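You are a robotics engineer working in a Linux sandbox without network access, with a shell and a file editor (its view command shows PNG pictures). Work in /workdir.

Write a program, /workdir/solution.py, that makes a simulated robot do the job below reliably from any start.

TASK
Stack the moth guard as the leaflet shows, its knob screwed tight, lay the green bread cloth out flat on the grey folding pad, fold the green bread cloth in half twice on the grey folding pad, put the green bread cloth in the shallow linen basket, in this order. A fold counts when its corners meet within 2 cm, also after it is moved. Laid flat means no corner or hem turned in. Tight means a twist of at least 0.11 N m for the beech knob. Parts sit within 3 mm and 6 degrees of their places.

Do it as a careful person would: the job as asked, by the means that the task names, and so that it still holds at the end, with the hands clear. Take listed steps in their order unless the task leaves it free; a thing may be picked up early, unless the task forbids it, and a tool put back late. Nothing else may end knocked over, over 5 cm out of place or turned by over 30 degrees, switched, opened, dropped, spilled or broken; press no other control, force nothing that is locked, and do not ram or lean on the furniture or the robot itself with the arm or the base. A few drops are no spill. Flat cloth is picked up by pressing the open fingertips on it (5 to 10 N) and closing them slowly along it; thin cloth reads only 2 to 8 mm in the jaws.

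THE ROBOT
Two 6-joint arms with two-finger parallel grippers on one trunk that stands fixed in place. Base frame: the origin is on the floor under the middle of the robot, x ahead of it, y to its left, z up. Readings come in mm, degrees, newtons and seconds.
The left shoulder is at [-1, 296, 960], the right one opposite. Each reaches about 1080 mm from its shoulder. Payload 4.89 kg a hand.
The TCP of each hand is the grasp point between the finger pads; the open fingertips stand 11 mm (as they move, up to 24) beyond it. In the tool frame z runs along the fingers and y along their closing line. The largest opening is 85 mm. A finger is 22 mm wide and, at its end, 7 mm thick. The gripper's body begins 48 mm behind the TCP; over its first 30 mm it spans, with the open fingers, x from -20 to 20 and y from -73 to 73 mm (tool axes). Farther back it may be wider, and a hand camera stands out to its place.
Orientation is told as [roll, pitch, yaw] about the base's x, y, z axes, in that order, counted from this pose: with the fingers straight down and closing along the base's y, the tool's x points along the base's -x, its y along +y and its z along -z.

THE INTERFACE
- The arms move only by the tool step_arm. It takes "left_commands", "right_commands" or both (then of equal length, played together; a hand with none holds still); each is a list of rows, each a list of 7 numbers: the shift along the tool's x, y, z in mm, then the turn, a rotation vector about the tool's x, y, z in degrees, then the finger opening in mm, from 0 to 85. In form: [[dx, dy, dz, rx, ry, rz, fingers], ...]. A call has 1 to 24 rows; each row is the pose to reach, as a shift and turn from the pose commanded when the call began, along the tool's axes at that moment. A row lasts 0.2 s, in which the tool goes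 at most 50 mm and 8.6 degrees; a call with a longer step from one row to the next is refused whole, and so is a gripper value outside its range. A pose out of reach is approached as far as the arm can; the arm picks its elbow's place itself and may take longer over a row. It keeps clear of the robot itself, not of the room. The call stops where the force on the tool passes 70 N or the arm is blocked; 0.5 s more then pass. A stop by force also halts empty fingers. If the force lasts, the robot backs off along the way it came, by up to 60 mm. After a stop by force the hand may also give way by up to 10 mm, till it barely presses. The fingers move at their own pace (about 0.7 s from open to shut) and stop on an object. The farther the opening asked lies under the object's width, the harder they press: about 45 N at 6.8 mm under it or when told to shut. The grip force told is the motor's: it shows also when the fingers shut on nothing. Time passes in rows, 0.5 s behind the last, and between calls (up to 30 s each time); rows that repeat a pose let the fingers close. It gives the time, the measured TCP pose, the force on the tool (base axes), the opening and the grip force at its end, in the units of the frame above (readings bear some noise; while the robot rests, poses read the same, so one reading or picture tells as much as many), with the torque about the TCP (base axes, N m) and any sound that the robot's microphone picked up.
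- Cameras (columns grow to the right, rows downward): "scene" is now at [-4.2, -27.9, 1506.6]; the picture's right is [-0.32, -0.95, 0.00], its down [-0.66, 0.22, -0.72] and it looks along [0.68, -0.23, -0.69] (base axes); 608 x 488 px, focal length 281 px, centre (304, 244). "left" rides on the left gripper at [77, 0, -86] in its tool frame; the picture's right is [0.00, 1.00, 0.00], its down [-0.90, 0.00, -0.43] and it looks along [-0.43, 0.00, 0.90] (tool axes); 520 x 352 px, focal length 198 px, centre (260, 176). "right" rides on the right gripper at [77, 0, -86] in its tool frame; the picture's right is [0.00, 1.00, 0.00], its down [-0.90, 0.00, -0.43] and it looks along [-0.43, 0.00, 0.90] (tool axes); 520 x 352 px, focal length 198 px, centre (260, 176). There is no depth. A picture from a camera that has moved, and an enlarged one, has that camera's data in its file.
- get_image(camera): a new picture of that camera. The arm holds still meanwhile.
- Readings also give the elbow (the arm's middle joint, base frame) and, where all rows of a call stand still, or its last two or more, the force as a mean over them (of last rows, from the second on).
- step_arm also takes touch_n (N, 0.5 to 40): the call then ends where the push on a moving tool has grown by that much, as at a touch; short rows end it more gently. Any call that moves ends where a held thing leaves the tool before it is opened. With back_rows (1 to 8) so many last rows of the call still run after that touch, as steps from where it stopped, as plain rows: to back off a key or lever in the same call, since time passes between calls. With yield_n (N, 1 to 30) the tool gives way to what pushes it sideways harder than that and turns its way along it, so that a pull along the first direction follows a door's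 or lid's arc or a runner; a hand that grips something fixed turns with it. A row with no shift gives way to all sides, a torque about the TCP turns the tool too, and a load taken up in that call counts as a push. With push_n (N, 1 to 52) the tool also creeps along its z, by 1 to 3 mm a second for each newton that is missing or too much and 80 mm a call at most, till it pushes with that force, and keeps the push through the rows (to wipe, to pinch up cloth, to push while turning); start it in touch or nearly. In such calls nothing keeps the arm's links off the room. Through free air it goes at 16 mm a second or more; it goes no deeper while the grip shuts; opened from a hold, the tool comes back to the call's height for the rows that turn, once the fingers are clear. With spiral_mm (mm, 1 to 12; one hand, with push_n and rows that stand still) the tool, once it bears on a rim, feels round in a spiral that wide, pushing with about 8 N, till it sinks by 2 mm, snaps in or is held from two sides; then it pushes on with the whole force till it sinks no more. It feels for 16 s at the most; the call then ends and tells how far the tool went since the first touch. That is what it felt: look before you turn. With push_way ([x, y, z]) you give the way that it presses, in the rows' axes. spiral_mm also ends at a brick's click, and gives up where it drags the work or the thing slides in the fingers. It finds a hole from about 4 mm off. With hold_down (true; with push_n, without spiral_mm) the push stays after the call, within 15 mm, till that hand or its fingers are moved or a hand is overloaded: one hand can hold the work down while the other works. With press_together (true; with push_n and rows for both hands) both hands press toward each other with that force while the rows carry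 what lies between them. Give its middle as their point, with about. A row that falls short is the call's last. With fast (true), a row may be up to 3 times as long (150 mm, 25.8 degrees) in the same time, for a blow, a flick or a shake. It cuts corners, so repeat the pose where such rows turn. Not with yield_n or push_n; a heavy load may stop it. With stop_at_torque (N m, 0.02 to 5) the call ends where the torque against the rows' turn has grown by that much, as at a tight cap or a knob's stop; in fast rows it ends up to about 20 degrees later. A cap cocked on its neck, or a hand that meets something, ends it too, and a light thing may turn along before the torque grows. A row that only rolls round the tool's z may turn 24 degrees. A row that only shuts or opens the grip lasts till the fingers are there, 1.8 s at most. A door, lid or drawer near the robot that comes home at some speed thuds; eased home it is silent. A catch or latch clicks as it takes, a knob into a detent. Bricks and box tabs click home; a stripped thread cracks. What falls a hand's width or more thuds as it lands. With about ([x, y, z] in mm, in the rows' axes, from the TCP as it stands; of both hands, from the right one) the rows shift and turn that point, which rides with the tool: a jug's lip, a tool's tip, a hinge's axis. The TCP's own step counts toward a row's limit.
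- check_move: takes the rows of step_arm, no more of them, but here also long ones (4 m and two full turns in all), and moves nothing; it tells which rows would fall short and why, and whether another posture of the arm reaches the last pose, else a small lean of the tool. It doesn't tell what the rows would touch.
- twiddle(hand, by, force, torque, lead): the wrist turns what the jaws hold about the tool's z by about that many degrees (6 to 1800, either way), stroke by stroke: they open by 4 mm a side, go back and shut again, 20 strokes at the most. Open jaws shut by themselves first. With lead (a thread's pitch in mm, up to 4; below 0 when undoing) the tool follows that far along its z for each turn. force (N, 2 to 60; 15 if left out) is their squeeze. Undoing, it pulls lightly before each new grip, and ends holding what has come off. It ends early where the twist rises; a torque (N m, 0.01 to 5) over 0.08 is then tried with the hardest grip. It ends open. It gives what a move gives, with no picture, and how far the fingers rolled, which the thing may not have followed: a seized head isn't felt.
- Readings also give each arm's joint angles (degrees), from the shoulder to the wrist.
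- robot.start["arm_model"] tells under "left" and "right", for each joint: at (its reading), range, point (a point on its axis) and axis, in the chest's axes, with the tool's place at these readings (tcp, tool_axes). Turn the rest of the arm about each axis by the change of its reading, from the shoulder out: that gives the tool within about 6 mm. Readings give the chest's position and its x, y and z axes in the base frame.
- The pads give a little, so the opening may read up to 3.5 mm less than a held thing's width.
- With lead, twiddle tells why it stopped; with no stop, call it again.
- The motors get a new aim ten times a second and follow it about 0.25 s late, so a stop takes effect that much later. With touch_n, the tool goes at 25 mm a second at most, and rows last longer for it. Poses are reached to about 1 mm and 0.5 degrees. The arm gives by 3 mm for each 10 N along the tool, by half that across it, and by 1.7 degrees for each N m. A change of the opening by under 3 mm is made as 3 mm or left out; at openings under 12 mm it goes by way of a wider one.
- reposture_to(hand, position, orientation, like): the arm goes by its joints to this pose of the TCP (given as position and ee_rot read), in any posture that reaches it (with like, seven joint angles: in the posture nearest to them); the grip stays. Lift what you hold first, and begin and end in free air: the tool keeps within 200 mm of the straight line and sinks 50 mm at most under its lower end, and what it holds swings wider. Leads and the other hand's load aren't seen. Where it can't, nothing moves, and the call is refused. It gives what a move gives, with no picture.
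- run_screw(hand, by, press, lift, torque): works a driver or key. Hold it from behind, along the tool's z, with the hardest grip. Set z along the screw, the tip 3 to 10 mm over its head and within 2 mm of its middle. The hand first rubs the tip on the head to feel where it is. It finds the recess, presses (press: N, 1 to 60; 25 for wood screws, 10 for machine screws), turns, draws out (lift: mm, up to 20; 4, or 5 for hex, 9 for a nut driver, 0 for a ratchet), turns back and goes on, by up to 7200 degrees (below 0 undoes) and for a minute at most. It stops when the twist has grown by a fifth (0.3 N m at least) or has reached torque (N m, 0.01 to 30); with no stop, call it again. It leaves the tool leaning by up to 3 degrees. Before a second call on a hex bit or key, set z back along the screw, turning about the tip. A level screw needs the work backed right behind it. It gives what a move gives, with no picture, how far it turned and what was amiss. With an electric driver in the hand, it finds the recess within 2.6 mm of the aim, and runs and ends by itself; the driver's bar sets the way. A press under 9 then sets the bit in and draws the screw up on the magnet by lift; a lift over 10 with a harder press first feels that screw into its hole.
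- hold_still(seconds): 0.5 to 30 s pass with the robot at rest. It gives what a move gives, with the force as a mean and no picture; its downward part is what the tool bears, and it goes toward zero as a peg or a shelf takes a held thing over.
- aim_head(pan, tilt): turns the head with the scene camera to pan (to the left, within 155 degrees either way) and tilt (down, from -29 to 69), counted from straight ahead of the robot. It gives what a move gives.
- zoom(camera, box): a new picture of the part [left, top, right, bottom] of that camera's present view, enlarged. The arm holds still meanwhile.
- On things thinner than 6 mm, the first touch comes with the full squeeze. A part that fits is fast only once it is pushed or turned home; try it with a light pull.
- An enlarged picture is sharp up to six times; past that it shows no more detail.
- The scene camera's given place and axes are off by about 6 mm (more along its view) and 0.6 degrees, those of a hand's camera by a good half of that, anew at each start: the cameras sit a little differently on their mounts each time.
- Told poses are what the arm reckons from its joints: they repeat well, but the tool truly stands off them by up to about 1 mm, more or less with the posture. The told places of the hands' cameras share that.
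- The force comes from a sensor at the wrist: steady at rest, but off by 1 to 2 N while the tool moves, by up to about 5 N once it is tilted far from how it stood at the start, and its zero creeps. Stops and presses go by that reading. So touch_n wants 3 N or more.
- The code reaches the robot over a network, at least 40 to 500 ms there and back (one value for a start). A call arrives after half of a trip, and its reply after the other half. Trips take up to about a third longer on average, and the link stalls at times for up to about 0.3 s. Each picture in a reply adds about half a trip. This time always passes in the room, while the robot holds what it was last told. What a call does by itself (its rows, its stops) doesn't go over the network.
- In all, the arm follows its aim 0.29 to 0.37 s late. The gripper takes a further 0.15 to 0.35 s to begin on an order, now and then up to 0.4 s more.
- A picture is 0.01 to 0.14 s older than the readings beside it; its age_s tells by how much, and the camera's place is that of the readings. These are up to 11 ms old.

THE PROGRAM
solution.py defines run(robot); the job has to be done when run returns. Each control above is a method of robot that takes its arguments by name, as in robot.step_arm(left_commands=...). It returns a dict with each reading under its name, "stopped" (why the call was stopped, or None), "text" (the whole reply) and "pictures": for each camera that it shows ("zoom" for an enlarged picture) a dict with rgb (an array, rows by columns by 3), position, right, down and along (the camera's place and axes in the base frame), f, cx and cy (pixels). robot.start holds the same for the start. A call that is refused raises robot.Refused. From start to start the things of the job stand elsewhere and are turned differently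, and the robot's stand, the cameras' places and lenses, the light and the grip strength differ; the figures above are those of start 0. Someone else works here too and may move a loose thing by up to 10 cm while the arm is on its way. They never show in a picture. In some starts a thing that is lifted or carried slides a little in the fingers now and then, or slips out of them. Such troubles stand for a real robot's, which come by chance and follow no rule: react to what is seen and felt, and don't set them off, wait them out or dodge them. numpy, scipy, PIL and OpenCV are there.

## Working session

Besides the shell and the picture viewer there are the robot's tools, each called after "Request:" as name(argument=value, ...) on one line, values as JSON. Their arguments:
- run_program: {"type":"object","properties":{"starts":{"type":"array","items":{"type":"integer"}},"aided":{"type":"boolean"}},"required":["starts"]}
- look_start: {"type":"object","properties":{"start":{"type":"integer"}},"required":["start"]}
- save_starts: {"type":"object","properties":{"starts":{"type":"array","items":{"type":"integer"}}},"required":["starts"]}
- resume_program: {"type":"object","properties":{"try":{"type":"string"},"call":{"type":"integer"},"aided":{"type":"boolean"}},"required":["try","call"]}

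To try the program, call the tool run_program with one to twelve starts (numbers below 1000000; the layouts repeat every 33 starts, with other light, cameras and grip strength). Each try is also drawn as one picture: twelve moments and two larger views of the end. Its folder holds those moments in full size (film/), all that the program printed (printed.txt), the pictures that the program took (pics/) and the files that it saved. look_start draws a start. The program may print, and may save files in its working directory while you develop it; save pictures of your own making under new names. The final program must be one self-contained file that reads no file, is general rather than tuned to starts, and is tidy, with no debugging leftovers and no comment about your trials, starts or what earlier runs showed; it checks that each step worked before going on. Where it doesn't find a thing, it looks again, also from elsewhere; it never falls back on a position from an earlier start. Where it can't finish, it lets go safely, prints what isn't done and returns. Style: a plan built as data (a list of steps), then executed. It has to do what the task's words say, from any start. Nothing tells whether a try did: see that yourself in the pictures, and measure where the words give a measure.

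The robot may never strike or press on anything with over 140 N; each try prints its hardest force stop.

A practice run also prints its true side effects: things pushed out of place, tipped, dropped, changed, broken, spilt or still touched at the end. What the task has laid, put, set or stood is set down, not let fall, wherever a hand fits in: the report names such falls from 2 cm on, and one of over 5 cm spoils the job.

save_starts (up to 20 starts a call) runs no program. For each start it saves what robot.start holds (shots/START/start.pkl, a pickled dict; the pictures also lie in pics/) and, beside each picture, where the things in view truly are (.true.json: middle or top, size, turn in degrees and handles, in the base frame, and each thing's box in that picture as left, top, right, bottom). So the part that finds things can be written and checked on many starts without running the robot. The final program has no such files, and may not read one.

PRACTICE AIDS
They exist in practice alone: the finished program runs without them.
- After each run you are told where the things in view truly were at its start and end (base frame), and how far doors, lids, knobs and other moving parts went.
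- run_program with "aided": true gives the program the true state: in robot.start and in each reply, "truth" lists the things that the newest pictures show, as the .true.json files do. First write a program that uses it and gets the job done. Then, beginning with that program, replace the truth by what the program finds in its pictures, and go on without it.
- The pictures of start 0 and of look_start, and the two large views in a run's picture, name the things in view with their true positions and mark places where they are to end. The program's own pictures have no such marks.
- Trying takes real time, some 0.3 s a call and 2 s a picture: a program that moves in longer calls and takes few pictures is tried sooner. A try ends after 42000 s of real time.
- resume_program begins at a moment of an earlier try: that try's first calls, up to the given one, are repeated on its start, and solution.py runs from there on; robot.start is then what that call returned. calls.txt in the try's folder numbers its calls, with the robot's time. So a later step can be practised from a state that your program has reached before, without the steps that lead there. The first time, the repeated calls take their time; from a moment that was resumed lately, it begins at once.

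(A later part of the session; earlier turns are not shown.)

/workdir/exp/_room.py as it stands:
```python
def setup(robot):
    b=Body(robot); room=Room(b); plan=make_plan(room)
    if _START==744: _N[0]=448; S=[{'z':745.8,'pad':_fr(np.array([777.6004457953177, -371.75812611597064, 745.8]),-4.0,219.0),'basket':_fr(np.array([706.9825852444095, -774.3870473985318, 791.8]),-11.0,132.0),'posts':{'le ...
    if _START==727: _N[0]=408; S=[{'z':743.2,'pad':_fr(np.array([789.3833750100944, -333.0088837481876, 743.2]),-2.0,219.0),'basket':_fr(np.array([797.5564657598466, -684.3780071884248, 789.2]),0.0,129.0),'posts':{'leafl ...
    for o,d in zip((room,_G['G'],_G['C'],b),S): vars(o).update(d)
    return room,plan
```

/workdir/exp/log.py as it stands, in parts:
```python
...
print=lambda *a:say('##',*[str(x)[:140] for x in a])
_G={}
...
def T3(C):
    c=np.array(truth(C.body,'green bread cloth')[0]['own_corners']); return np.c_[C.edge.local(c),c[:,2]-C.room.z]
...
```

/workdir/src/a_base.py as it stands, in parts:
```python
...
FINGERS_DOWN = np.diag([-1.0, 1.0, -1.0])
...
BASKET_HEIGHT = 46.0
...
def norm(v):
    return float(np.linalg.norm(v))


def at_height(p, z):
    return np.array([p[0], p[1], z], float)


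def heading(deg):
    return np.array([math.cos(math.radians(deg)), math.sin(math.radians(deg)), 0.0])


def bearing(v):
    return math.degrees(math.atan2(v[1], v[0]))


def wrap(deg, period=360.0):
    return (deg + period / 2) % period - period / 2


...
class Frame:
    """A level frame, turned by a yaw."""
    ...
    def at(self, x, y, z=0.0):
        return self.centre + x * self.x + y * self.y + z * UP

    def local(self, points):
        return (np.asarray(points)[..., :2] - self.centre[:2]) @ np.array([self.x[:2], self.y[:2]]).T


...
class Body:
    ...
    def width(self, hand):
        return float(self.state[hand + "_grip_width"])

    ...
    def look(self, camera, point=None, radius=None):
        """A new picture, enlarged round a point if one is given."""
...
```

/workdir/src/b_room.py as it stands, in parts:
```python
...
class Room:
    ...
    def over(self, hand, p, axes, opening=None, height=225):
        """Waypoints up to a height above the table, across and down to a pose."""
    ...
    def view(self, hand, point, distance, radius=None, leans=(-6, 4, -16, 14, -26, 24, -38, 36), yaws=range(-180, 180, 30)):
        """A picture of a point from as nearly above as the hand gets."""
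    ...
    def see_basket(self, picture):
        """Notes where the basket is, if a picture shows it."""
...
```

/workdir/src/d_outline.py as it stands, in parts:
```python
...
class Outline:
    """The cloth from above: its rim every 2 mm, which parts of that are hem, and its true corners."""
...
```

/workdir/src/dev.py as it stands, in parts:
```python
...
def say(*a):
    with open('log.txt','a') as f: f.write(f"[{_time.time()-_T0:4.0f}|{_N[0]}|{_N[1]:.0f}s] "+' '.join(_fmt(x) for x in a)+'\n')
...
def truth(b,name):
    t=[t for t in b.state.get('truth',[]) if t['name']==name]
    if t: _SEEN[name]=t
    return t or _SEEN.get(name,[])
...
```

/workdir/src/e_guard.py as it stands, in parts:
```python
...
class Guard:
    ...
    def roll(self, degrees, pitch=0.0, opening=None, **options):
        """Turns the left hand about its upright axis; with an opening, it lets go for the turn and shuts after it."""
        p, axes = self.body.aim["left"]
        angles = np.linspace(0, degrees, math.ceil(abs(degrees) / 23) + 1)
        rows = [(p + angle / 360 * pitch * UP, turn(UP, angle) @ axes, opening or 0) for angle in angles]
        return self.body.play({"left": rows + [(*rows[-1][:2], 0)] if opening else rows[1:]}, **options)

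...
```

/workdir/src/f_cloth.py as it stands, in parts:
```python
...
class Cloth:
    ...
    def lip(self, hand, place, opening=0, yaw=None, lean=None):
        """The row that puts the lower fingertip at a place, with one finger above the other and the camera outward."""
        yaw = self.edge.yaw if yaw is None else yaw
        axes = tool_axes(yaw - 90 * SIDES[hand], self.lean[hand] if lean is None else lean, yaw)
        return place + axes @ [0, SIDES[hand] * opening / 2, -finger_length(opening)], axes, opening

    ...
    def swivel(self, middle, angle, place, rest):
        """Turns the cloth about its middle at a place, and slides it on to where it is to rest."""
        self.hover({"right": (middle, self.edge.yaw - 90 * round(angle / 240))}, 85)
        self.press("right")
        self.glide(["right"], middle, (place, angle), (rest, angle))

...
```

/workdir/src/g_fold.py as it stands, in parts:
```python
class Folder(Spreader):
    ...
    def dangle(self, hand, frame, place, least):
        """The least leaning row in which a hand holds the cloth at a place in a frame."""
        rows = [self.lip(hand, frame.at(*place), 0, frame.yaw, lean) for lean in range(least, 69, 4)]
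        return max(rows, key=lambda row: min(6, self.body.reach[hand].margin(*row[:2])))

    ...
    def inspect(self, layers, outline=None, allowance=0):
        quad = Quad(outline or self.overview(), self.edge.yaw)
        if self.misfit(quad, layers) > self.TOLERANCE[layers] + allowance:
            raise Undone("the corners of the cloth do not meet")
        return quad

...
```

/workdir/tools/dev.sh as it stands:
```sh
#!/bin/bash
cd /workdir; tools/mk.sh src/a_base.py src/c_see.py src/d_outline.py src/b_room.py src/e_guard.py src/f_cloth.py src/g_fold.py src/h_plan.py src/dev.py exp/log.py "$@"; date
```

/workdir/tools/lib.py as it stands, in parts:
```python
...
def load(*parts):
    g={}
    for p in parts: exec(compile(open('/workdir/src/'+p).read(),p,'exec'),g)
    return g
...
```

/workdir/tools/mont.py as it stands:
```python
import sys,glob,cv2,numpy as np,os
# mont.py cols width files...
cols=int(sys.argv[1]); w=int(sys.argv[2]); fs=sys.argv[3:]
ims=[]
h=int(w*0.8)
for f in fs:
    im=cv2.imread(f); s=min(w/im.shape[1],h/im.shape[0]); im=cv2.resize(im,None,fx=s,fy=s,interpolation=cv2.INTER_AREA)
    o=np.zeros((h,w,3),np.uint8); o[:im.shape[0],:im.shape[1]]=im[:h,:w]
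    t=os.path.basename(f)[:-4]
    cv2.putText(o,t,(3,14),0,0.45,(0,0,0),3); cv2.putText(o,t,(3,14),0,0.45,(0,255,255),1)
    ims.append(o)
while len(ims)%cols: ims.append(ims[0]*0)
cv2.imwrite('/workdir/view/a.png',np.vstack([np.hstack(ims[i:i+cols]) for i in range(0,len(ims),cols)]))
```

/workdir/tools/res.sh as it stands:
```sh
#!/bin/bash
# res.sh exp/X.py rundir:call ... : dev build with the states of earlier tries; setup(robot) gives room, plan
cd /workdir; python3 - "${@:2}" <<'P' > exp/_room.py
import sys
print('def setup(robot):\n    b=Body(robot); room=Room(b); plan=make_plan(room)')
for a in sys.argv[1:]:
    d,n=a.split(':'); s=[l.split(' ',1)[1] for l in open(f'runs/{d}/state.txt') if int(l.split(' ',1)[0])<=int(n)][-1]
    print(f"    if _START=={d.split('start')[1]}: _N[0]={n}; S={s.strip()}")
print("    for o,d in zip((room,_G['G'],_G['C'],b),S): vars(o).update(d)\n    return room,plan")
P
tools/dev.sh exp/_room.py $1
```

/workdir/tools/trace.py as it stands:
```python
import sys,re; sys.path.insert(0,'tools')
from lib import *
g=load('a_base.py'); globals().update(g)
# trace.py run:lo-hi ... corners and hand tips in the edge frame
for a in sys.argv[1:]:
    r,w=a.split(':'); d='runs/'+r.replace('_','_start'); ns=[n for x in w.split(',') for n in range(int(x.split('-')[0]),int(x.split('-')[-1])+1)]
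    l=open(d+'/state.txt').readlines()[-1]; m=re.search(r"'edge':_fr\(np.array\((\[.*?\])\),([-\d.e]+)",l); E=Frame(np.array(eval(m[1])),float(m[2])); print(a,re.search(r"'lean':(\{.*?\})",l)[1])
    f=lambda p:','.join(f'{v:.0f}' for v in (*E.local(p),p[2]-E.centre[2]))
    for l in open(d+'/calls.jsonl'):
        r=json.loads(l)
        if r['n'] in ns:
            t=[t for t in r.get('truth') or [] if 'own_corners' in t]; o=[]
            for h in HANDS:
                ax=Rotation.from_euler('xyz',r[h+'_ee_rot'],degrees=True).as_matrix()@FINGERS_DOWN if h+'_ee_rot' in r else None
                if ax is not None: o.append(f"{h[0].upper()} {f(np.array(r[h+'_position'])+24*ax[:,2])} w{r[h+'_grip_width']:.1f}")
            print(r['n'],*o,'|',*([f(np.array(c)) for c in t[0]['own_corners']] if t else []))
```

View /workdir/view/a.png

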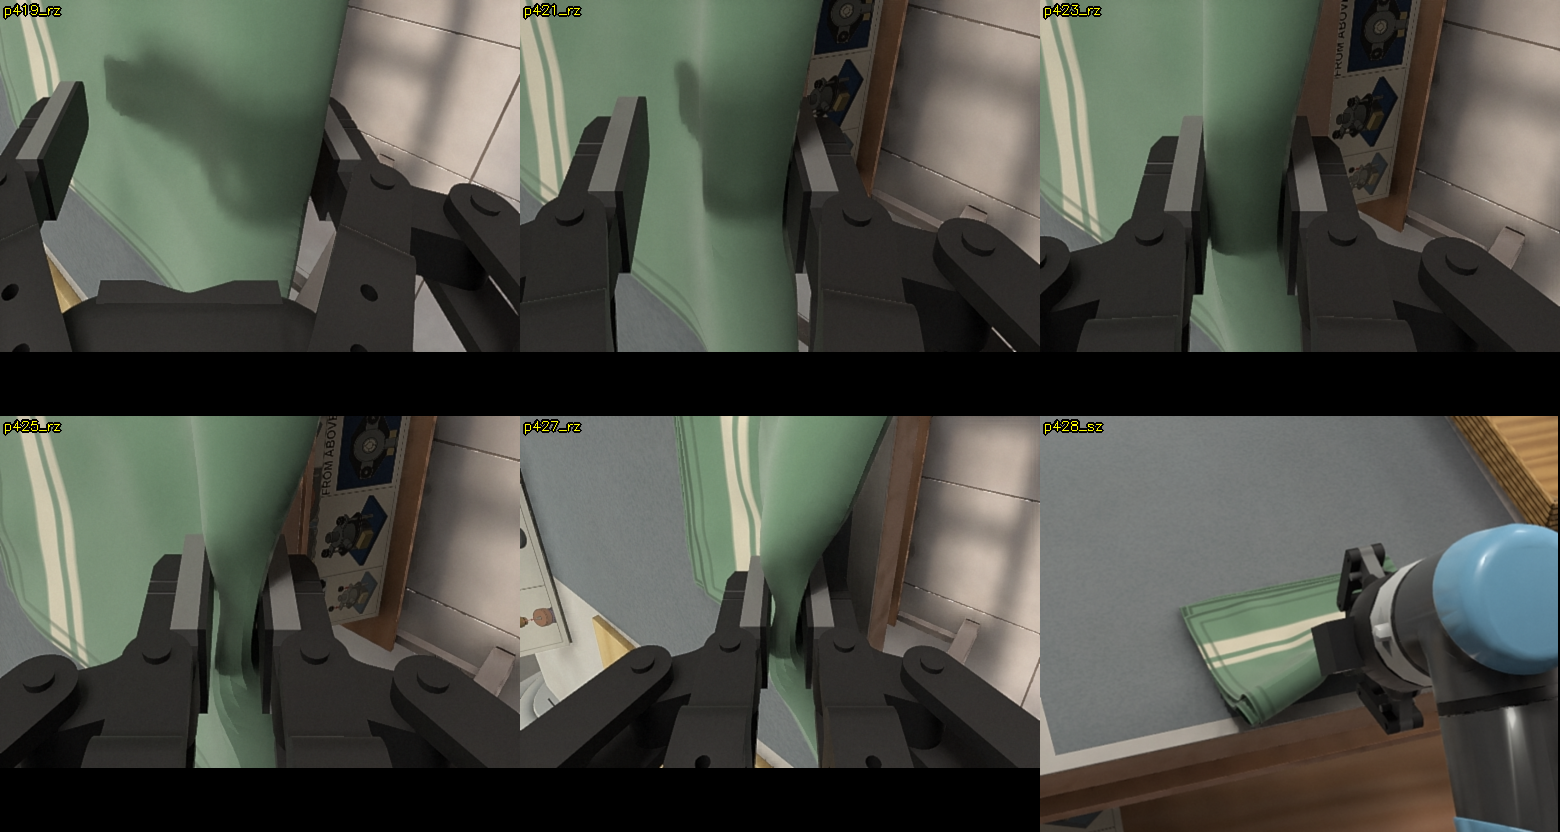

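```bash
cd /workdir && cat src/d_outline.py | sed -n 1,135p
```

```text
# ---------------------------------------------------------------- seeing the cloth

class Corner:
    """A true corner of the cloth with the hems that leave it, anticlockwise (+1) and clockwise (-1)."""

    def __init__(self, tip, hems):
        self.tip, self.hems = tip, hems
        self.way = {s: unit(h[min(len(h) - 1, 22)] - tip) for s, h in hems.items()}
        self.inward = unit(self.way[1] + self.way[-1])
        self.length = {s: 2.0 * (len(h) - 1) for s, h in hems.items()}


class Outline:
    """The cloth from above: its rim every 2 mm, which parts of that are hem, and its true corners."""

    def __init__(self, picture, centre):
        plan = self.plan = Plan(picture, centre, 340)
        light, over_red, over_blue = log_colours(plan.rgb)
        green = over_red + 0.45 * over_blue
        middle = plan.seen & (np.abs(plan.xy - centre[:2]).max(-1) < 215)
        plain = np.percentile(green[plan.seen], 35)
        tinted = green[middle & (green > plain + 0.14)]
        full = np.median(tinted) if tinted.size > 500 else plain + 0.3
        self.green = (green - plain) / (full - plain)
        self.light = light
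        core = opened(self.green > 0.7, 4) & plan.seen
        yellow = over_red < (np.median(over_red[core]) - 0.35 if core.any() else 0)
        dyed = opened((self.green > 0.45) & ~yellow & plan.seen, 1)
        dyed = ndimage.binary_propagation(core, mask=closed(dyed, 9)) & dyed
        self.mask = ndimage.binary_fill_holes(largest(closed(dyed, 13)))
        self.area = float(self.mask.sum())
        self.corners = []
        if self.area < 3000:
            return
        self.whole = not (ndimage.binary_dilation(self.mask, iterations=3) & ~plan.seen).any()
        self.middle = plan.xy[self.mask].mean(0)
        self.stripes = self.mask & opened(self.green < 0.4, 2)
        self.rim = self._trace()
        self.hem = self._hem_contrast()
        self.corners = self._find_corners()

    def _trace(self):
        found, _ = cv2.findContours(self.mask.astype(np.uint8), cv2.RETR_EXTERNAL, cv2.CHAIN_APPROX_NONE)
        rim = found[0][:, 0].astype(float)
        if cv2.contourArea(found[0], True) < 0:
            rim = rim[::-1]
        rim = ndimage.gaussian_filter1d(rim, 1.5, axis=0, mode="wrap")
        loop = np.vstack([rim, rim[:1]])
        run = np.r_[0, np.cumsum(np.linalg.norm(np.diff(loop, axis=0), axis=1))]
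        marks = np.linspace(0, run[-1], int(run[-1] / 2), endpoint=False)
        return np.stack([np.interp(marks, run, loop[:, k]) for k in (0, 1)], -1) + self.plan.origin

    def _hem_contrast(self):
        """How plainly the stitched line of a hem runs beside each point of the rim."""
        smooth = ndimage.gaussian_filter1d(self.rim, 2.0, axis=0, mode="wrap")
        ahead = np.roll(smooth, -2, 0) - np.roll(smooth, 2, 0)
        inward = left_of(ahead) / np.maximum(np.linalg.norm(ahead, axis=1, keepdims=True), 1e-6)
        depths = np.arange(2.0, 18.1, 0.5)
        strip = sample(self.light, smooth[:, None] + inward[:, None] * depths[:, None] - self.plan.origin)
        line = np.minimum(strip[:, :-14], strip[:, 14:]) - strip[:, 7:-7]
        line = ndimage.median_filter(ndimage.maximum_filter1d(line, 3, axis=1), (9, 1), mode="wrap")
        return line.max(1)

    def _find_corners(self):
        rim, count = self.rim, len(self.rim)
        ahead, behind = np.roll(rim, -12, 0) - np.roll(rim, -2, 0), np.roll(rim, 2, 0) - np.roll(rim, 12, 0)
        bend = np.degrees(np.arctan2((left_of(behind) * ahead).sum(1), (behind * ahead).sum(1)))
        jut = np.linalg.norm(rim - (np.roll(rim, 6, 0) + np.roll(rim, -6, 0)) / 2, axis=1) * np.sign(bend)
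        peaks = np.flatnonzero((jut == ndimage.maximum_filter1d(jut, 15, mode="wrap")) & (bend > 58) & (bend < 122))
        kinks = (np.abs(bend) > 33) & (np.abs(jut) == ndimage.maximum_filter1d(np.abs(jut), 9, mode="wrap"))
        hemmed = self.hem > 0.035
        lost = ~ndimage.minimum_filter1d(ndimage.maximum_filter1d(hemmed, 13, mode="wrap"), 13, mode="wrap")
        corners = []
        for peak in peaks:
            hems = {}
            for sense in (1, -1):
                order = (peak + sense * np.arange(min(count - 1, 190))) % count
                stops = np.flatnonzero((kinks | lost)[order[8:]])
                end = 8 + stops[0] if len(stops) else len(order) - 1
                near = np.flatnonzero(kinks[order[end:end + 8]])
                end += near[0] if len(near) else 0
                if end >= 16 and hemmed[order[7:16]].mean() > 0.6:
                    hems[sense] = rim[order[:end + 1]]
            if len(hems) == 2:
                corner = Corner(rim[peak], hems)
                spot = np.linalg.norm(self.plan.xy - corner.tip - 52 * corner.inward, axis=-1) < 36
                if self.stripes[spot].mean() > 0.06:
                    corners.append(corner)
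        return corners


class Quad:
    """Four straight sides fitted to an outline. Seen toward a bearing, its corners are listed anticlockwise
    from the near left one, and its sides from the near one."""

    def __init__(self, outline, toward):
        rim = outline.rim
        yaw = toward + wrap(cv2.minAreaRect(rim.astype(np.float32))[2] - toward, 90)
        normals = np.array([heading(yaw + turned)[:2] for turned in (180, 270, 0, 90)])
        offsets = (rim @ normals.T).max(0)
        for _ in range(6):
            apart = rim @ normals.T - offsets
            owner = np.argmax(apart, 1)
            for k in range(4):
                weights = (owner == k) / (1 + (apart[:, k] / 4) ** 2) + 1e-9
                across = np.linalg.eigh(np.cov(rim.T, aweights=weights, bias=True))[1][:, 0]
                normals[k] = across * np.sign(across @ normals[k])
                offsets[k] = np.average(rim, 0, weights) @ normals[k]
        self.corners = np.array([at_height(np.linalg.lstsq(normals[[k - 1, k]], offsets[[k - 1, k]], rcond=None)[0],
                                           outline.plan.z) for k in range(4)])
        self.sides = np.linalg.norm(np.roll(self.corners, -1, 0) - self.corners, axis=1)
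        self.middle = self.corners.mean(0)
        self.yaw = bearing(self.corners[0] - self.corners[1]) - 90
        self.skew = abs(norm(self.corners[0] - self.corners[2]) - norm(self.corners[1] - self.corners[3]))
        self.tips = np.array([at_height(self._tip(rim, corner[:2]), outline.plan.z) for corner in self.corners])
        self.blunt = np.array([np.linalg.norm(rim - tip[:2], axis=1).min() for tip in self.tips])
        self.ragged = np.abs((rim @ normals.T - offsets).max(1)).max()
        self.hems = [((outline.hem > 0.035) & (owner == k)).sum() / (1 + (owner == k).sum()) for k in range(4)]

    @staticmethod
    def _tip(rim, corner):
        """Where the stretches of the rim on both sides of a corner would meet."""
        nearest = np.argmin(np.linalg.norm(rim - corner, axis=1))
        runs = [rim[(nearest + sense * np.arange(9, 32)) % len(rim)] for sense in (1, -1)]
        normals = [np.linalg.eigh(np.cov(run.T))[1][:, 0] for run in runs]
        return corner + np.linalg.lstsq(normals, [n @ (run.mean(0) - corner) for n, run in zip(normals, runs)], 0.2)[0]


def cloth_edge(picture, start, end, outward, within):
    """How far outward of a line on the table the cloth's edge runs."""
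    offsets = np.arange(-within, within, 0.5)
    pixels = picture.pixel(np.linspace(start, end, 25)[:, None] + offsets[:, None] * outward)
    seen = sample(np.pad(picture.free, 1).astype(float), pixels + 1) > 0.99
```

```bash
cd /workdir && cat > exp/st3.py <<'E'
OV=28
def _run(robot):
    room,plan=setup(robot); C=_G['C']; body=room.body; edge=C.edge; self=C
    quad=self.inspect(4)
    def open_corner(quad): return quad.corners[np.argmax(np.add(quad.hems,np.roll(quad.hems,1)))]
    F=open_corner(quad); angle=wrap(edge.yaw+180-bearing(F-quad.middle)); say(quad.hems,angle)
    half=norm(F-quad.middle)
    self.swivel(quad.middle,1.03*angle,edge.at(150,0),edge.at(half-OV,0))
    o=np.argsort(T3(C)[:,2]); say(T3(C)[o].round())
    overhang=OV; gap=3.5
    def rows(way): return [self.lip('right', edge.at(-x, 0, z), opening) for x, z, opening in way]
    under = [(overhang + 16, 25, 76), (overhang + 16, -32, 76), (overhang, -40, 76), (gap, -40, 76)]
    body.travel({'right': room.over('right', *rows(under)[0], height=110) + rows(under[1:])})
    rise = [(gap+2, -32, 68), (gap + 6, -24, 60), (gap + 8, -16, 50), (gap + 6, -8, 42), (gap + 2, -2, 34),
            (gap, 2, 26), (2, 3, 17), (1, 3, 8)] + 3 * [(1, 3, 0)]
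    def pic(): body.look('right',edge.at(-10,0,0),50); say(body.width('right'),T3(C)[o].round())
    pic()
    body.travel({'right':rows(rise)}); pic()
    tr=body.travel
    def travel(*a,**k):
        r=tr(*a,**k); p,ax=body.aim['right']; c=np.array(truth(body,'green bread cloth')[0]['own_corners'])[o]
        say(((c-p-24*ax[:,2])@ax).round(),body.width('right')); return r
    body.travel=travel
    length=2*half-OV+1
    floor = Frame(at_height(room.basket.centre, room.z + 5), room.basket.yaw-45)
    way = [(edge, (10, 0, 60), 38), (edge, (85, 0, length-20), 10), (edge, (105, 0, length + 70), 10),
           (floor, (0, 0, length + 70), 10)]
    body.travel({"right": [self.dangle("right", *stop) for stop in way]}, pace=24)
    body.look('scene',floor.at(0,0,170),200); room.see_basket(body.look("right"))
    floor = Frame(at_height(room.basket.centre, room.z + 5), room.basket.yaw-45)
    rim, height, radius = 1.33*room.basket.half, BASKET_HEIGHT - 4, length - 38
    way = [(rim + 30, length + 60, 10, 20), (rim + 30, height + radius, 10, 20)]
    for angle, slack, lean in ((80, 0, 15), (55, 8, 15), (30, 22, 36), (8, 18, 42)):
        x, z, _ = (radius - slack) * heading(angle)
        way.append((rim - x, height + z, lean, 20))
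    for i,(x, z, lean, pace) in enumerate(way + [(rim - length - 20, 50, 38, 6), (rim-length-40, 12, 34, 20)]):
        body.travel({"right": [self.dangle("right", floor, (x, 0, z), lean)]}, pace=pace)
        if i in (3,5): body.look('scene',floor.at(40,0,60),210)
    p, axes = body.aim["right"]
    body.travel({"right": [(p - t * (70 * axes[:, 2] + 10 * floor.x), None, 18) for t in (0, 0, 0, 1)]}, pace=12)
    body.travel=tr
    picture = room.view("right", floor.centre, 400, 190); say(T3(C)[o].round())
    self.inspect(4, Outline(picture, floor.at(0, 0, 4)))
E
tools/res.sh exp/st3.py 042_start744:448 042_start727:408
```

```text
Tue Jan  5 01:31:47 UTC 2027
```

Request:
resume_program(try="042_start727", call=408, aided=true)

```text
start 727: the program ran to its end; ended at 961 s after 32 calls; force stops 0; side effects: none; picture: runs/046_start727/film.png
truly, at the start (base frame, mm): moth guard foot middle [755.0, -52.0, 826.0], turned -96.0 degrees; cedar ring middle [656.0, 106.0, 759.0], turned -96.0 degrees; lavender capsule middle [810.0, 90.0, 763.0], turned -96.0 degrees; cedar ring middle [648.0, 25.0, 759.0], turned -96.0 degrees; lavender capsule middle [830.0, 20.0, 763.0], turned -113.0 degrees; cedar ring middle [731.0, 70.0, 759.0], turned -100.0 degrees; lavender capsule middle [899.0, -4.0, 763.0], turned -137.0 degrees; cedar ring middle [602.0, -71.0, 758.0], turned -119.0 degrees; beech knob middle [830.0, -76.0, 765.0], turned -18.0 degrees; green bread cloth middle [743.0, -308.0, 766.0], its own corners [[853.0, -276.0, 748.0], [780.0, -382.0, 745.0], [641.0, -352.0, 754.0], [775.0, -201.0, 751.0]], 26% lying open; basket top [799.0, -687.0, 749.0], turned -90.0 degrees; shallow linen basket middle [799.0, -687.0, 767.0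], turned -90.0 degrees
truly, at the end (base frame, mm): moth guard foot middle [755.0, -52.0, 826.0], turned -96.0 degrees; cedar ring middle [755.0, -52.0, 882.0], turned -117.0 degrees; lavender capsule middle [755.0, -53.0, 793.0], turned -81.0 degrees; cedar ring middle [756.0, -52.0, 846.0], turned -102.0 degrees; lavender capsule middle [755.0, -53.0, 829.0], turned -119.0 degrees; cedar ring middle [755.0, -53.0, 775.0], turned -135.0 degrees; lavender capsule middle [755.0, -52.0, 864.0], turned -131.0 degrees; cedar ring middle [755.0, -53.0, 811.0], turned -112.0 degrees; beech knob middle [755.0, -52.0, 901.0], turned 47.0 degrees; green bread cloth middle [777.0, -671.0, 752.0], its own corners [[686.0, -585.0, 750.0], [690.0, -597.0, 754.0], [693.0, -590.0, 754.0], [688.0, -587.0, 752.0]], 26% lying open; grey folding pad top [789.0, -334.0, 744.0], turned -92.0 degrees; basket top [790.0, -678.0, 749.0], turned -90.0 degrees; shallow linen basket middle [790.0, -678.0, 767.0], turned -90.0 degrees; yellow hand towel middle [1082.0, -903.0, 1176.0], its own corners [[947.0, -901.0, 1051.0], [1211.0, -921.0, 1053.0], [1208.0, -896.0, 1056.0], [952.0, -893.0, 1058.0]], 6% lying open
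```

```bash
cd /workdir; r=$(ls -d runs/046*); grep -v "] \." $r/log.txt | cut -c1-150; rm -f view/a.png; python3 tools/mont.py 4 440 $(ls $r/p4*.png | tail -n +3)
```

```text
[  10|412|907s] FOLD 4 est 6 [185,184,183,184] sk2 bl6 rg3
[  10|412|907s]    true 10 [[3,2],[-6,0],[1,-3],[2,2]]
[  10|412|907s] [0,0,1,0.9] 131.40
[  43|416|920s] swivel 135
[  43|416|920s] [[-27,-5,1],[-26,-5,3],[-22,-3,5],[-20,-11,6]]
[  48|418|924s] 76.00 [[-27,-5,1],[-26,-5,3],[-22,-3,5],[-20,-11,6]]
[  61|420|928s] 6.00 [[-21,-4,27],[-20,-5,29],[-17,-2,27],[-18,-9,29]]
[  93|422|936s] [[5,2,-29],[7,1,-29],[4,0,-26],[11,-1,-28]] 4.40
[ 110|425|940s] [[6,2,-30],[8,2,-29],[5,0,-26],[12,-1,-28]] 4.40
[ 116|426|941s] [[5,2,-30],[8,1,-29],[5,-0,-26],[12,-0,-28]] 4.40
[ 121|427|943s] [[5,2,-30],[8,2,-29],[5,0,-27],[12,-1,-28]] 4.40
[ 128|428|945s] [[5,3,-30],[8,1,-29],[5,-0,-26],[12,-1,-28]] 4.40
[ 136|430|947s] [[5,2,-30],[8,1,-29],[5,-1,-27],[12,-1,-29]] 4.40
[ 143|431|948s] [[5,3,-30],[8,1,-30],[5,1,-27],[12,-0,-29]] 4.40
[ 165|433|952s] [[5,1,-30],[8,1,-30],[5,0,-28],[12,-1,-29]] 4.40
[ 172|434|953s] [[3,1,-29],[6,1,-29],[3,0,-26],[10,-1,-28]] 4.40
[ 190|435|958s] [[5,39,57],[5,36,56],[4,30,58],[11,28,60]] 18.40
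[ 193|437|961s] [[141,-255,7],[143,-257,9],[148,-260,11],[145,-267,11]]
[ 193|437|961s] FOLD 4 est 10 [180,183,181,180] sk3 bl10 rg4
[ 193|437|961s]    true 13 [[-3,5],[1,-7],[4,-0],[-1,3]]
```

View /workdir/view/a.png

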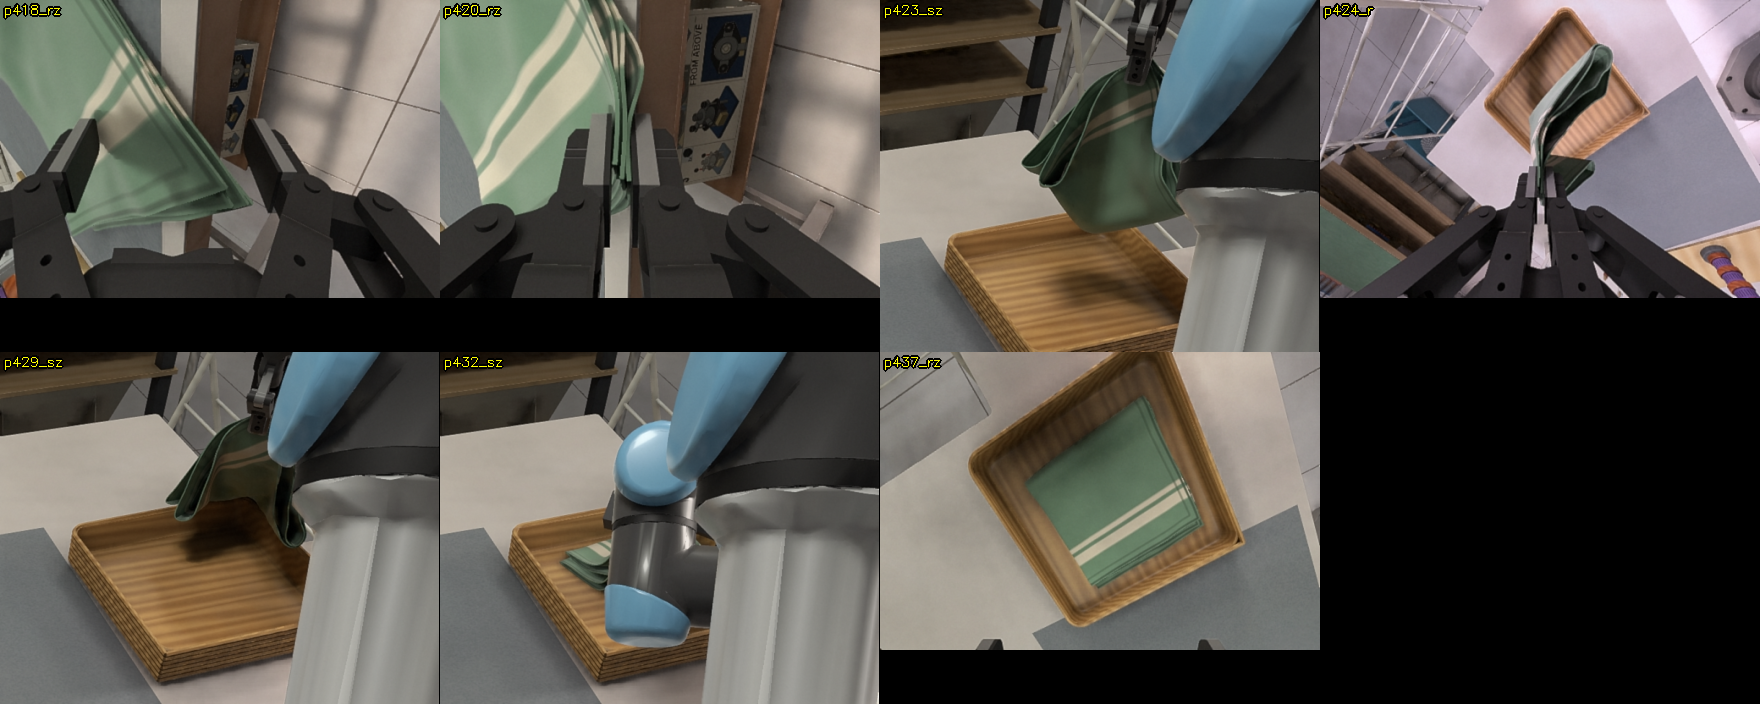

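```bash
cd /workdir; grep see_basket runs/046_start727/log.txt runs/042_start727/log.txt; python3 - <<'E'
import sys; sys.path.insert(0,'tools')
from lib import *
globals().update(load('a_base.py'))
F=Frame(np.array([799,-687,749.]),-45)
for l in open('runs/046_start727/calls.jsonl'):
    r=json.loads(l)
    if r['n']>424 and 'right_ee_rot' in r:
        ax=Rotation.from_euler('xyz',r['right_ee_rot'],degrees=True).as_matrix()@FINGERS_DOWN; p=np.array(r['right_position'])+24*ax[:,2]
        c=[t for t in r['truth'] if 'green' in t['name']][0]; b=[t for t in r['truth'] if 'linen' in t['name']][0]
        print(r['n'],F.local(p).round(),round(p[2]-749),'lean',round(math.degrees(math.acos(-ax[2,2]))),r['right_wrist_force'],'b',F.local(b['centre']).round(),'F',F.local(c['own_corners'][0]).round(),np.c_[F.local(c['corners']),np.array(c['corners'])[:,2]-749].round().astype(int).tolist())
E
```

```text
runs/046_start727/log.txt:[  97|424|936s] .see_basket True [797.8,-687.2,789.2] 0.00 129.00 0.46
runs/042_start727/log.txt:[  38|21|29s] .see_basket True [794.4,-684.6,789.2] 0.00 132.00 0.54
runs/042_start727/log.txt:[2653|399|879s] .see_basket True [797.6,-684.4,789.2] 0.00 129.00 0.63
runs/042_start727/log.txt:[2790|422|932s] .see_basket True [797.8,-687.2,789.2] 0.00 129.00 0.53
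runs/042_start727/log.txt:[2906|433|956s] .see_basket True [798,-687,789.2] 0.00 129.00 0.64
425 [199.  -3.] 290 lean 30 [-0.5, 2.3, -0.9] b [0. 0.] F [184.  -7.] [[170, 86, 182], [146, -74, 185], [163, -98, 188], [273, 10, 92]]
426 [200.  -3.] 234 lean 26 [0.2, 2.3, 0.1] b [0. 0.] F [186.  -6.] [[170, 86, 125], [146, -75, 130], [162, -98, 133], [272, 8, 35]]
427 [137.  -3.] 232 lean 15 [0.0, 0.7, -0.8] b [0. 0.] F [128.  -6.] [[105, 89, 120], [78, 59, 119], [99, -99, 128], [210, 8, 33]]
428 [64. -3.] 193 lean 15 [0.2, 1.0, 0.3] b [0. 0.] F [54. -6.] [[37, 60, 67], [55, -93, 80], [202, 4, 38], [62, 81, 71]]
430 [22. -3.] 127 lean 36 [-0.2, 2.0, -0.2] b [0. 0.] F [ 4. -6.] [[38, 93, 11], [4, -6, 150], [64, -128, 42], [192, 2, 39]]
431 [-4. -3.] 65 lean 42 [0.5, 2.8, -0.4] b [0. 0.] F [-25.  -6.] [[37, 112, 5], [-24, 37, 18], [21, -115, 2], [161, 0, 1]]
433 [-81.  -3.] 50 lean 38 [0.1, 1.9, -0.4] b [0. 0.] F [-100.   -6.] [[-12, 124, 1], [-100, -6, 72], [-4, -129, 3], [124, 3, 0]]
434 [-100.   -3.] 17 lean 34 [4.5, -0.6, 10.9] b [-2.  1.] F [-117.   -6.] [[-21, 125, 2], [-117, -6, 41], [-11, -129, 3], [114, 4, 0]]
435 [-151.   -2.] 70 lean 34 [-0.3, 1.5, -0.3] b [-13.  -0.] F [-152.   -8.] [[-31, 124, 1], [-152, -8, 1], [-22, -129, 3], [103, 4, 0]]
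436 [-17.  58.] 281 lean 6 [0.0, 0.4, 0.3] b [-13.  -0.] F [-152.   -8.] [[-31, 124, 1], [-152, -8, 1], [-22, -129, 3], [103, 4, 0]]
```

```bash
cd /workdir && sed -n 131,189p src/d_outline.py; cat tools/sub.py; python3 tools/trace.py 042_728:764-826 | grep " L " | cut -c1-150
```

```text
def cloth_edge(picture, start, end, outward, within):
    """How far outward of a line on the table the cloth's edge runs."""
    offsets = np.arange(-within, within, 0.5)
    pixels = picture.pixel(np.linspace(start, end, 25)[:, None] + offsets[:, None] * outward)
    seen = sample(np.pad(picture.free, 1).astype(float), pixels + 1) > 0.99
    green = np.where(seen, sample(tint(picture.rgb, "green"), pixels), np.nan)[:, seen.any(0)]
    if green.shape[1] > 20:
        green = np.nanpercentile(green, 65, axis=0)
        dyed = ndimage.binary_opening(green > np.percentile(green, 93) - 0.17, iterations=3)
        if dyed.any() and not dyed[-8:].any():
            return offsets[seen.any(0)][dyed].max()
    raise Miss("the edge of the cloth is not where it should be")


def near_corner(picture, guess, yaw, side):
    """Where the cloth's near corner on a side lies, seen toward a bearing."""
    ahead, outward = heading(yaw), side * heading(yaw + 90)
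    for first, last, within in ((20, 70, 45), (6, 30, 16)):
        guess = guess + outward * cloth_edge(picture, guess + first * ahead, guess + last * ahead, outward, within)
        guess = guess - ahead * cloth_edge(picture, guess - 5 * outward, guess - 0.8 * last * outward, -ahead, within)
    return guess


def silhouette(picture):
    """The pixels that show the hanging cloth."""
    green, over_red = tint(picture.rgb, "green"), log_colours(picture.rgb)[1]
    plain, full = np.percentile(green[picture.free], (50, 96))
    dyed = (green > plain + max(0.11, 0.42 * (full - plain))) & (over_red > np.median(over_red[picture.free]) + 0.04)
    dyed = opened(dyed & picture.free, 1)
    linked = cv2.dilate(dyed.astype(np.uint8), disc(12))
    return closed(dyed & ndimage.binary_propagation(opened(closed(dyed, 3), 12), mask=linked), 11)


def lowest_tip(pictures, grip, floor):
    """The lowest tip of the cloth that hangs under a grip, or None. One of the pictures may miss it edge-on."""
    gaps = [cv2.distanceTransform((~np.pad(silhouette(p), 200)).astype(np.uint8), cv2.DIST_L2, 5) / p.f for p in pictures]
    upward = UP + 0.15 * unit(at_height(grip - pictures[-1].position, 0))
    low, high = at_height(grip - 150, floor), grip + [150, 150, -70]
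    for cell in (4.0, 1.0):
        points = np.stack(np.meshgrid(*(np.arange(a, b, cell) for a, b in zip(low, high))), -1).reshape(-1, 3)
        apart = np.sort([sample(gap, picture.pixel(points) + 200) * np.linalg.norm(points - picture.position, axis=1)
                         for picture, gap in zip(pictures, gaps)], axis=0)
        astray = np.maximum(0, apart[1] - cell) + np.maximum(0, apart[2] - 28)
        best = np.argmin(points @ upward + 0.7 * apart.sum(0) + 3 * astray)
        low, high = points[best] - 14, points[best] + 14
    return points[best] if astray[best] < 10 else None


def sheet_length(picture, left, right):
    """How far a cloth hangs down from two grips, or None if it does not hang open under both."""
    across, down = np.meshgrid(np.arange(-220, 221, 4.0), np.arange(0, 430, 4.0))
    points = (left + right) / 2 + across[..., None] * unit(right - left) - down[..., None] * UP
    green = sample(blurred(tint(picture.rgb, "green"), 1.5), picture.pixel(points))
    plain, full = np.median(green[down > 370]), np.percentile(green[(np.abs(across) < 90) & (np.abs(down - 70) < 35)], 60)
    cloth = largest(closed(opened(green > plain + max(0.1, (full - plain) / 2), 1), 6))
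    columns = [np.abs(across - 95 * side) < 28 for side in (1, -1)]
    if min(cloth[column & (np.abs(down - 215) < 35)].mean() for column in columns) > 0.3:
        return np.clip(max(down[cloth & column].max() for column in columns), 270, 350)
    return None
def sub(f,a,b):
    f='/workdir/'+f; s=open(f).read(); assert s.count(a)==1,(f,a,s.count(a)); open(f,'w').write(s.replace(a,b))
def cut(f,a,b,new):
    f='/workdir/'+f; s=open(f).read(); i=s.index(a); j=s.index(b,i+1) if b else len(s); open(f,'w').write(s[:i]+new+s[j:])
764 L 81,128,17 w60.0 R 75,-126,19 w60.5 | 27,180,10 11,-172,1 377,-193,5 374,158,22
767 L 82,128,-3 w60.5 R 75,-126,19 w60.5 | 27,180,11 11,-172,1 377,-193,5 375,158,22
768 L 82,128,-3 w60.0 R 76,-126,-3 w60.5 | 27,180,11 11,-173,1 377,-193,5 375,158,22
769 L 44,111,-3 w60.5 R 44,-143,-4 w60.8 | -10,161,12 -15,-191,-9 350,-200,5 341,149,22
770 L 44,111,35 w60.0 R 45,-144,34 w60.5 | -12,163,5 -15,-191,-7 350,-200,5 340,149,22
771 L 26,140,-11 w70.0 R 30,-171,-18 w70.5 | -12,163,5 -15,-191,-7 350,-200,5 340,149,22
772 L -1,150,2 w2.0 R -0,-179,3 w3.2 | -14,160,13 -13,-186,21 343,-204,5 339,146,22
773 L 10,149,49 w2.0 R 10,-179,49 w2.0 | -2,160,61 -2,-186,67 340,-205,5 338,145,22
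774 L 10,158,49 w2.0 R 10,-188,49 w2.0 | -2,168,60 -2,-195,67 339,-204,5 335,144,22
775 L -38,158,262 w2.0 R -38,-187,261 w2.0 | -51,169,273 -51,-195,279 -29,-200,-81 -6,138,-76
776 L 224,158,203 w2.0 R 224,-187,202 w2.0 | 212,168,215 212,-194,220 45,-208,3 33,155,1
777 L 110,157,72 w2.0 R 110,-187,71 w2.0 | 97,168,83 97,-195,89 45,-208,3 34,155,1
780 L 76,143,58 w2.0 R 83,-201,57 w2.0 | 62,152,69 70,-209,75 42,-209,3 34,155,1
783 L 62,142,11 w2.0 R 67,-202,10 w2.5 | 49,152,22 54,-210,28 40,-207,1 41,155,1
784 L 6,143,70 w30.0 R 12,-202,67 w30.5 | 29,149,9 44,-212,3 41,-208,1 40,156,1
785 L -193,838,303 w85.2 R 12,-202,67 w30.5 | 29,149,9 44,-212,3 41,-208,1 40,156,1
786 L -193,838,303 w85.2 R 203,2,326 w84.8 | 29,149,9 44,-212,3 41,-208,1 40,156,1
788 L -193,838,303 w85.2 R 241,3,355 w84.8 | 29,149,9 44,-212,3 41,-208,1 40,156,1
790 L -193,838,303 w85.2 R 203,2,327 w84.8 | 29,149,9 44,-212,3 41,-208,1 40,156,1
792 L -193,838,303 w85.2 R 241,3,355 w84.8 | 29,149,9 44,-212,3 41,-208,1 40,156,1
794 L -193,838,303 w85.2 R 125,-27,9 w84.8 | 29,149,9 44,-212,3 41,-208,1 40,156,1
795 L -193,838,303 w85.2 R 124,-27,-11 w85.2 | 29,149,9 44,-212,3 41,-208,1 40,156,1
796 L -194,838,303 w85.2 R 190,40,-11 w85.2 | 14,-58,9 366,-48,2 364,-51,1 6,-46,1
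797 L -193,838,303 w85.2 R 191,40,27 w84.8 | 14,-58,9 367,-48,2 364,-51,1 6,-46,1
798 L -193,838,303 w85.2 R 202,2,327 w84.8 | 14,-58,9 367,-48,2 364,-51,1 6,-46,1
800 L -193,838,303 w85.2 R 239,3,356 w84.8 | 14,-58,9 367,-48,2 364,-51,1 6,-46,1
802 L -193,838,303 w85.2 R 62,36,9 w84.8 | 14,-58,9 367,-48,2 364,-51,1 6,-46,1
804 L -193,838,303 w85.2 R 62,36,-11 w85.2 | 14,-58,9 367,-48,2 364,-51,1 6,-46,1
805 L -194,838,303 w85.2 R 41,71,-11 w85.5 | -10,-23,7 344,-35,3 340,-38,1 -8,-10,-14
806 L -193,838,303 w85.2 R 40,72,27 w84.8 | -14,-21,7 343,-35,3 340,-38,1 -3,-7,-17
807 L -33,266,129 w70.5 R 21,34,86 w70.0 | -14,-21,7 343,-35,3 340,-38,1 -3,-7,-17
808 L 27,147,-9 w70.5 R 29,-2,-18 w70.0 | -14,-21,7 343,-35,3 340,-38,1 -3,-7,-17
809 L -1,155,7 w4.0 R -0,-12,7 w2.8 | -14,-18,26 336,-29,3 333,-33,1 -4,11,10
810 L 10,156,46 w2.8 R 9,-13,45 w2.5 | -4,-19,64 335,-29,3 332,-33,1 5,9,48
811 L 10,161,48 w2.8 R 10,-17,48 w2.5 | -3,-23,67 334,-30,3 332,-33,1 7,6,51
812 L -39,159,267 w2.8 R -41,-17,266 w2.5 | -54,-23,285 -51,-16,-70 -53,-18,-73 -44,5,269
813 L 224,160,207 w2.8 R 223,-16,208 w2.5 | 208,-22,227 54,-17,1 48,-12,5 218,6,211
814 L 107,160,74 w2.8 R 106,-16,74 w2.5 | 93,-22,93 56,-16,1 49,-12,5 102,6,77
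817 L 104,162,58 w2.8 R 94,-13,58 w2.5 | 80,-19,78 56,-16,1 49,-12,5 92,9,61
820 L 91,164,13 w2.8 R 80,-12,13 w2.5 | 66,-17,32 55,-17,1 49,-11,6 78,10,16
821 L 35,163,73 w30.0 R 25,-13,71 w29.5 | 55,-19,14 55,-17,1 49,-11,6 70,10,5
822 L -195,837,308 w85.2 R 25,-13,70 w29.5 | 55,-19,14 55,-17,1 49,-11,6 70,10,5
823 L -195,837,308 w85.2 R 200,1,329 w84.8 | 55,-19,14 55,-17,1 49,-11,6 70,10,5
825 L -195,837,308 w85.2 R 237,1,358 w84.8 | 55,-19,14 55,-17,1 49,-11,6 70,10,5
```

```bash
cd /workdir && python3 tools/trace.py 042_741:803,809,811,815,823,836,845,848,852,859,860 | cut -c1-150; grep -n "FOLD\|true" runs/040_start665/log.txt | tail -8 | cut -c1-120; grep -h -A1 "FOLD 4" runs/04[0-2]_*/log.txt | grep -v "^--" | paste - - | awk '{for(i=1;i<=NF;i++){if($i=="est")e=$(i+1); if($i=="true")t=$(i+1)}; printf "%s:%s ",t,e}'
```

```text
042_741:803,809,811,815,823,836,845,848,852,859,860 {'left':48,'right':48}
803 L 73,127,15 w60.5 R 75,-122,18 w59.9 | 371,-191,7 370,153,22 15,179,3 8,-169,1
809 L 42,109,33 w60.5 R 49,-139,36 w59.9 | 349,-202,8 340,141,23 -15,162,4 -11,-186,-8
811 L -1,147,4 w1.7 R -2,-178,3 w1.7 | 347,-203,8 338,141,23 -14,157,16 -15,-186,15
815 L 224,156,204 w1.7 R 225,-185,202 w1.7 | 6,-194,1 17,164,1 210,167,216 211,-193,215
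823 L -2,148,71 w29.7 R -12,-193,70 w29.7 | 11,-194,1 34,166,1 29,160,4 27,-201,6
836 L -162,792,307 w85.1 R 191,39,28 w85.1 | 349,-70,1 6,-51,1 16,-56,3 355,-50,5
845 L -162,792,307 w85.1 R 47,76,28 w85.1 | 333,-53,1 -4,-9,-17 -13,-17,4 338,-34,6
848 L -1,150,4 w2.5 R 0,-6,6 w2.8 | 329,-53,1 -4,11,8 -19,-7,23 335,-34,6
852 L 224,155,208 w2.5 R 224,-11,207 w2.5 | 48,-24,9 220,5,210 205,-11,224 50,-18,6
859 L 75,149,13 w2.5 R 74,-16,13 w2.5 | 46,-22,8 70,0,16 55,-16,30 48,-17,6
860 L 19,149,72 w30.5 R 18,-16,72 w30.5 | 46,-22,8 60,-4,4 50,-19,19 48,-18,4
148:[5679|710|1600s] FOLD 4 est 22 [191,186,184,182] sk7 bl14 rg11
149:[5679|710|1600s]    true 28 [[-8,3],[16,-10],[-3,2],[-6,5]]
152:[5690|716|1612s] FOLD 4 est 23 [192,186,184,182] sk8 bl15 rg10
153:[5690|716|1612s]    true 28 [[-8,3],[16,-10],[-3,2],[-6,5]]
156:[5764|725|1633s] FOLD 4 est 20 [184,183,190,183] sk6 bl20 rg8
157:[5764|725|1633s]    true 27 [[6,-2],[-15,9],[4,-2],[6,-5]]
163:[5994|746|1682s] FOLD 4 est 14 [184,185,181,186] sk0 bl5 rg2
164:[5994|746|1682s]    true 21 [[4,1],[-13,6],[5,-5],[4,-3]]
10:13 10:13 10:10 57:85 15:14 15:13 14:15 13:13 8:8 8:9 9:8 11:11 28:22 28:23 27:20 21:14 10:9 10:9 10:6 9:9 9:8 9:7 9:7 10:8 17:16 17:16 17:18 14:125 14:13 14:14 14:11 15:10 22:28 22:28 22:20 35:41 14:17 14:17 15:19 19:20 9:7 9:7 10:8 12:11 19:14 19:14 19:17 53:20 10:14 10:14 10:14 9:15 16:16 16:16 15:16 14:20 20:14 20:15 21:14 15:12 8:7 8:7 8:6 10:11 13:12 13:12 12:16 10:16 16:10 16:10 17:11 17:11 16:11 16:11 17:10 25:11 25:12 22:14 66:26 15:11 15:10 14:12 14:12 14:15 14:15 14:12 10:7 12:9 12:9 12:7 18:9 9:8 9:8 10:6 48:53 34:8 34:8 10:6 10:7 11:7 9:9 7:8 7:7 5:8 10:7 16:11 16:11 13:16 13:10 9:10 9:10 9:9 43:13 12:13 12:11 11:14 13:12 15:9 15:9 15:12 17:21 24:8 11:6 11:7 11:6 14:8 11:12 11:12 11:13 39:13 9:7 9:6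 10:7 12:8 16:9 16:9 16:9 15:11 
```

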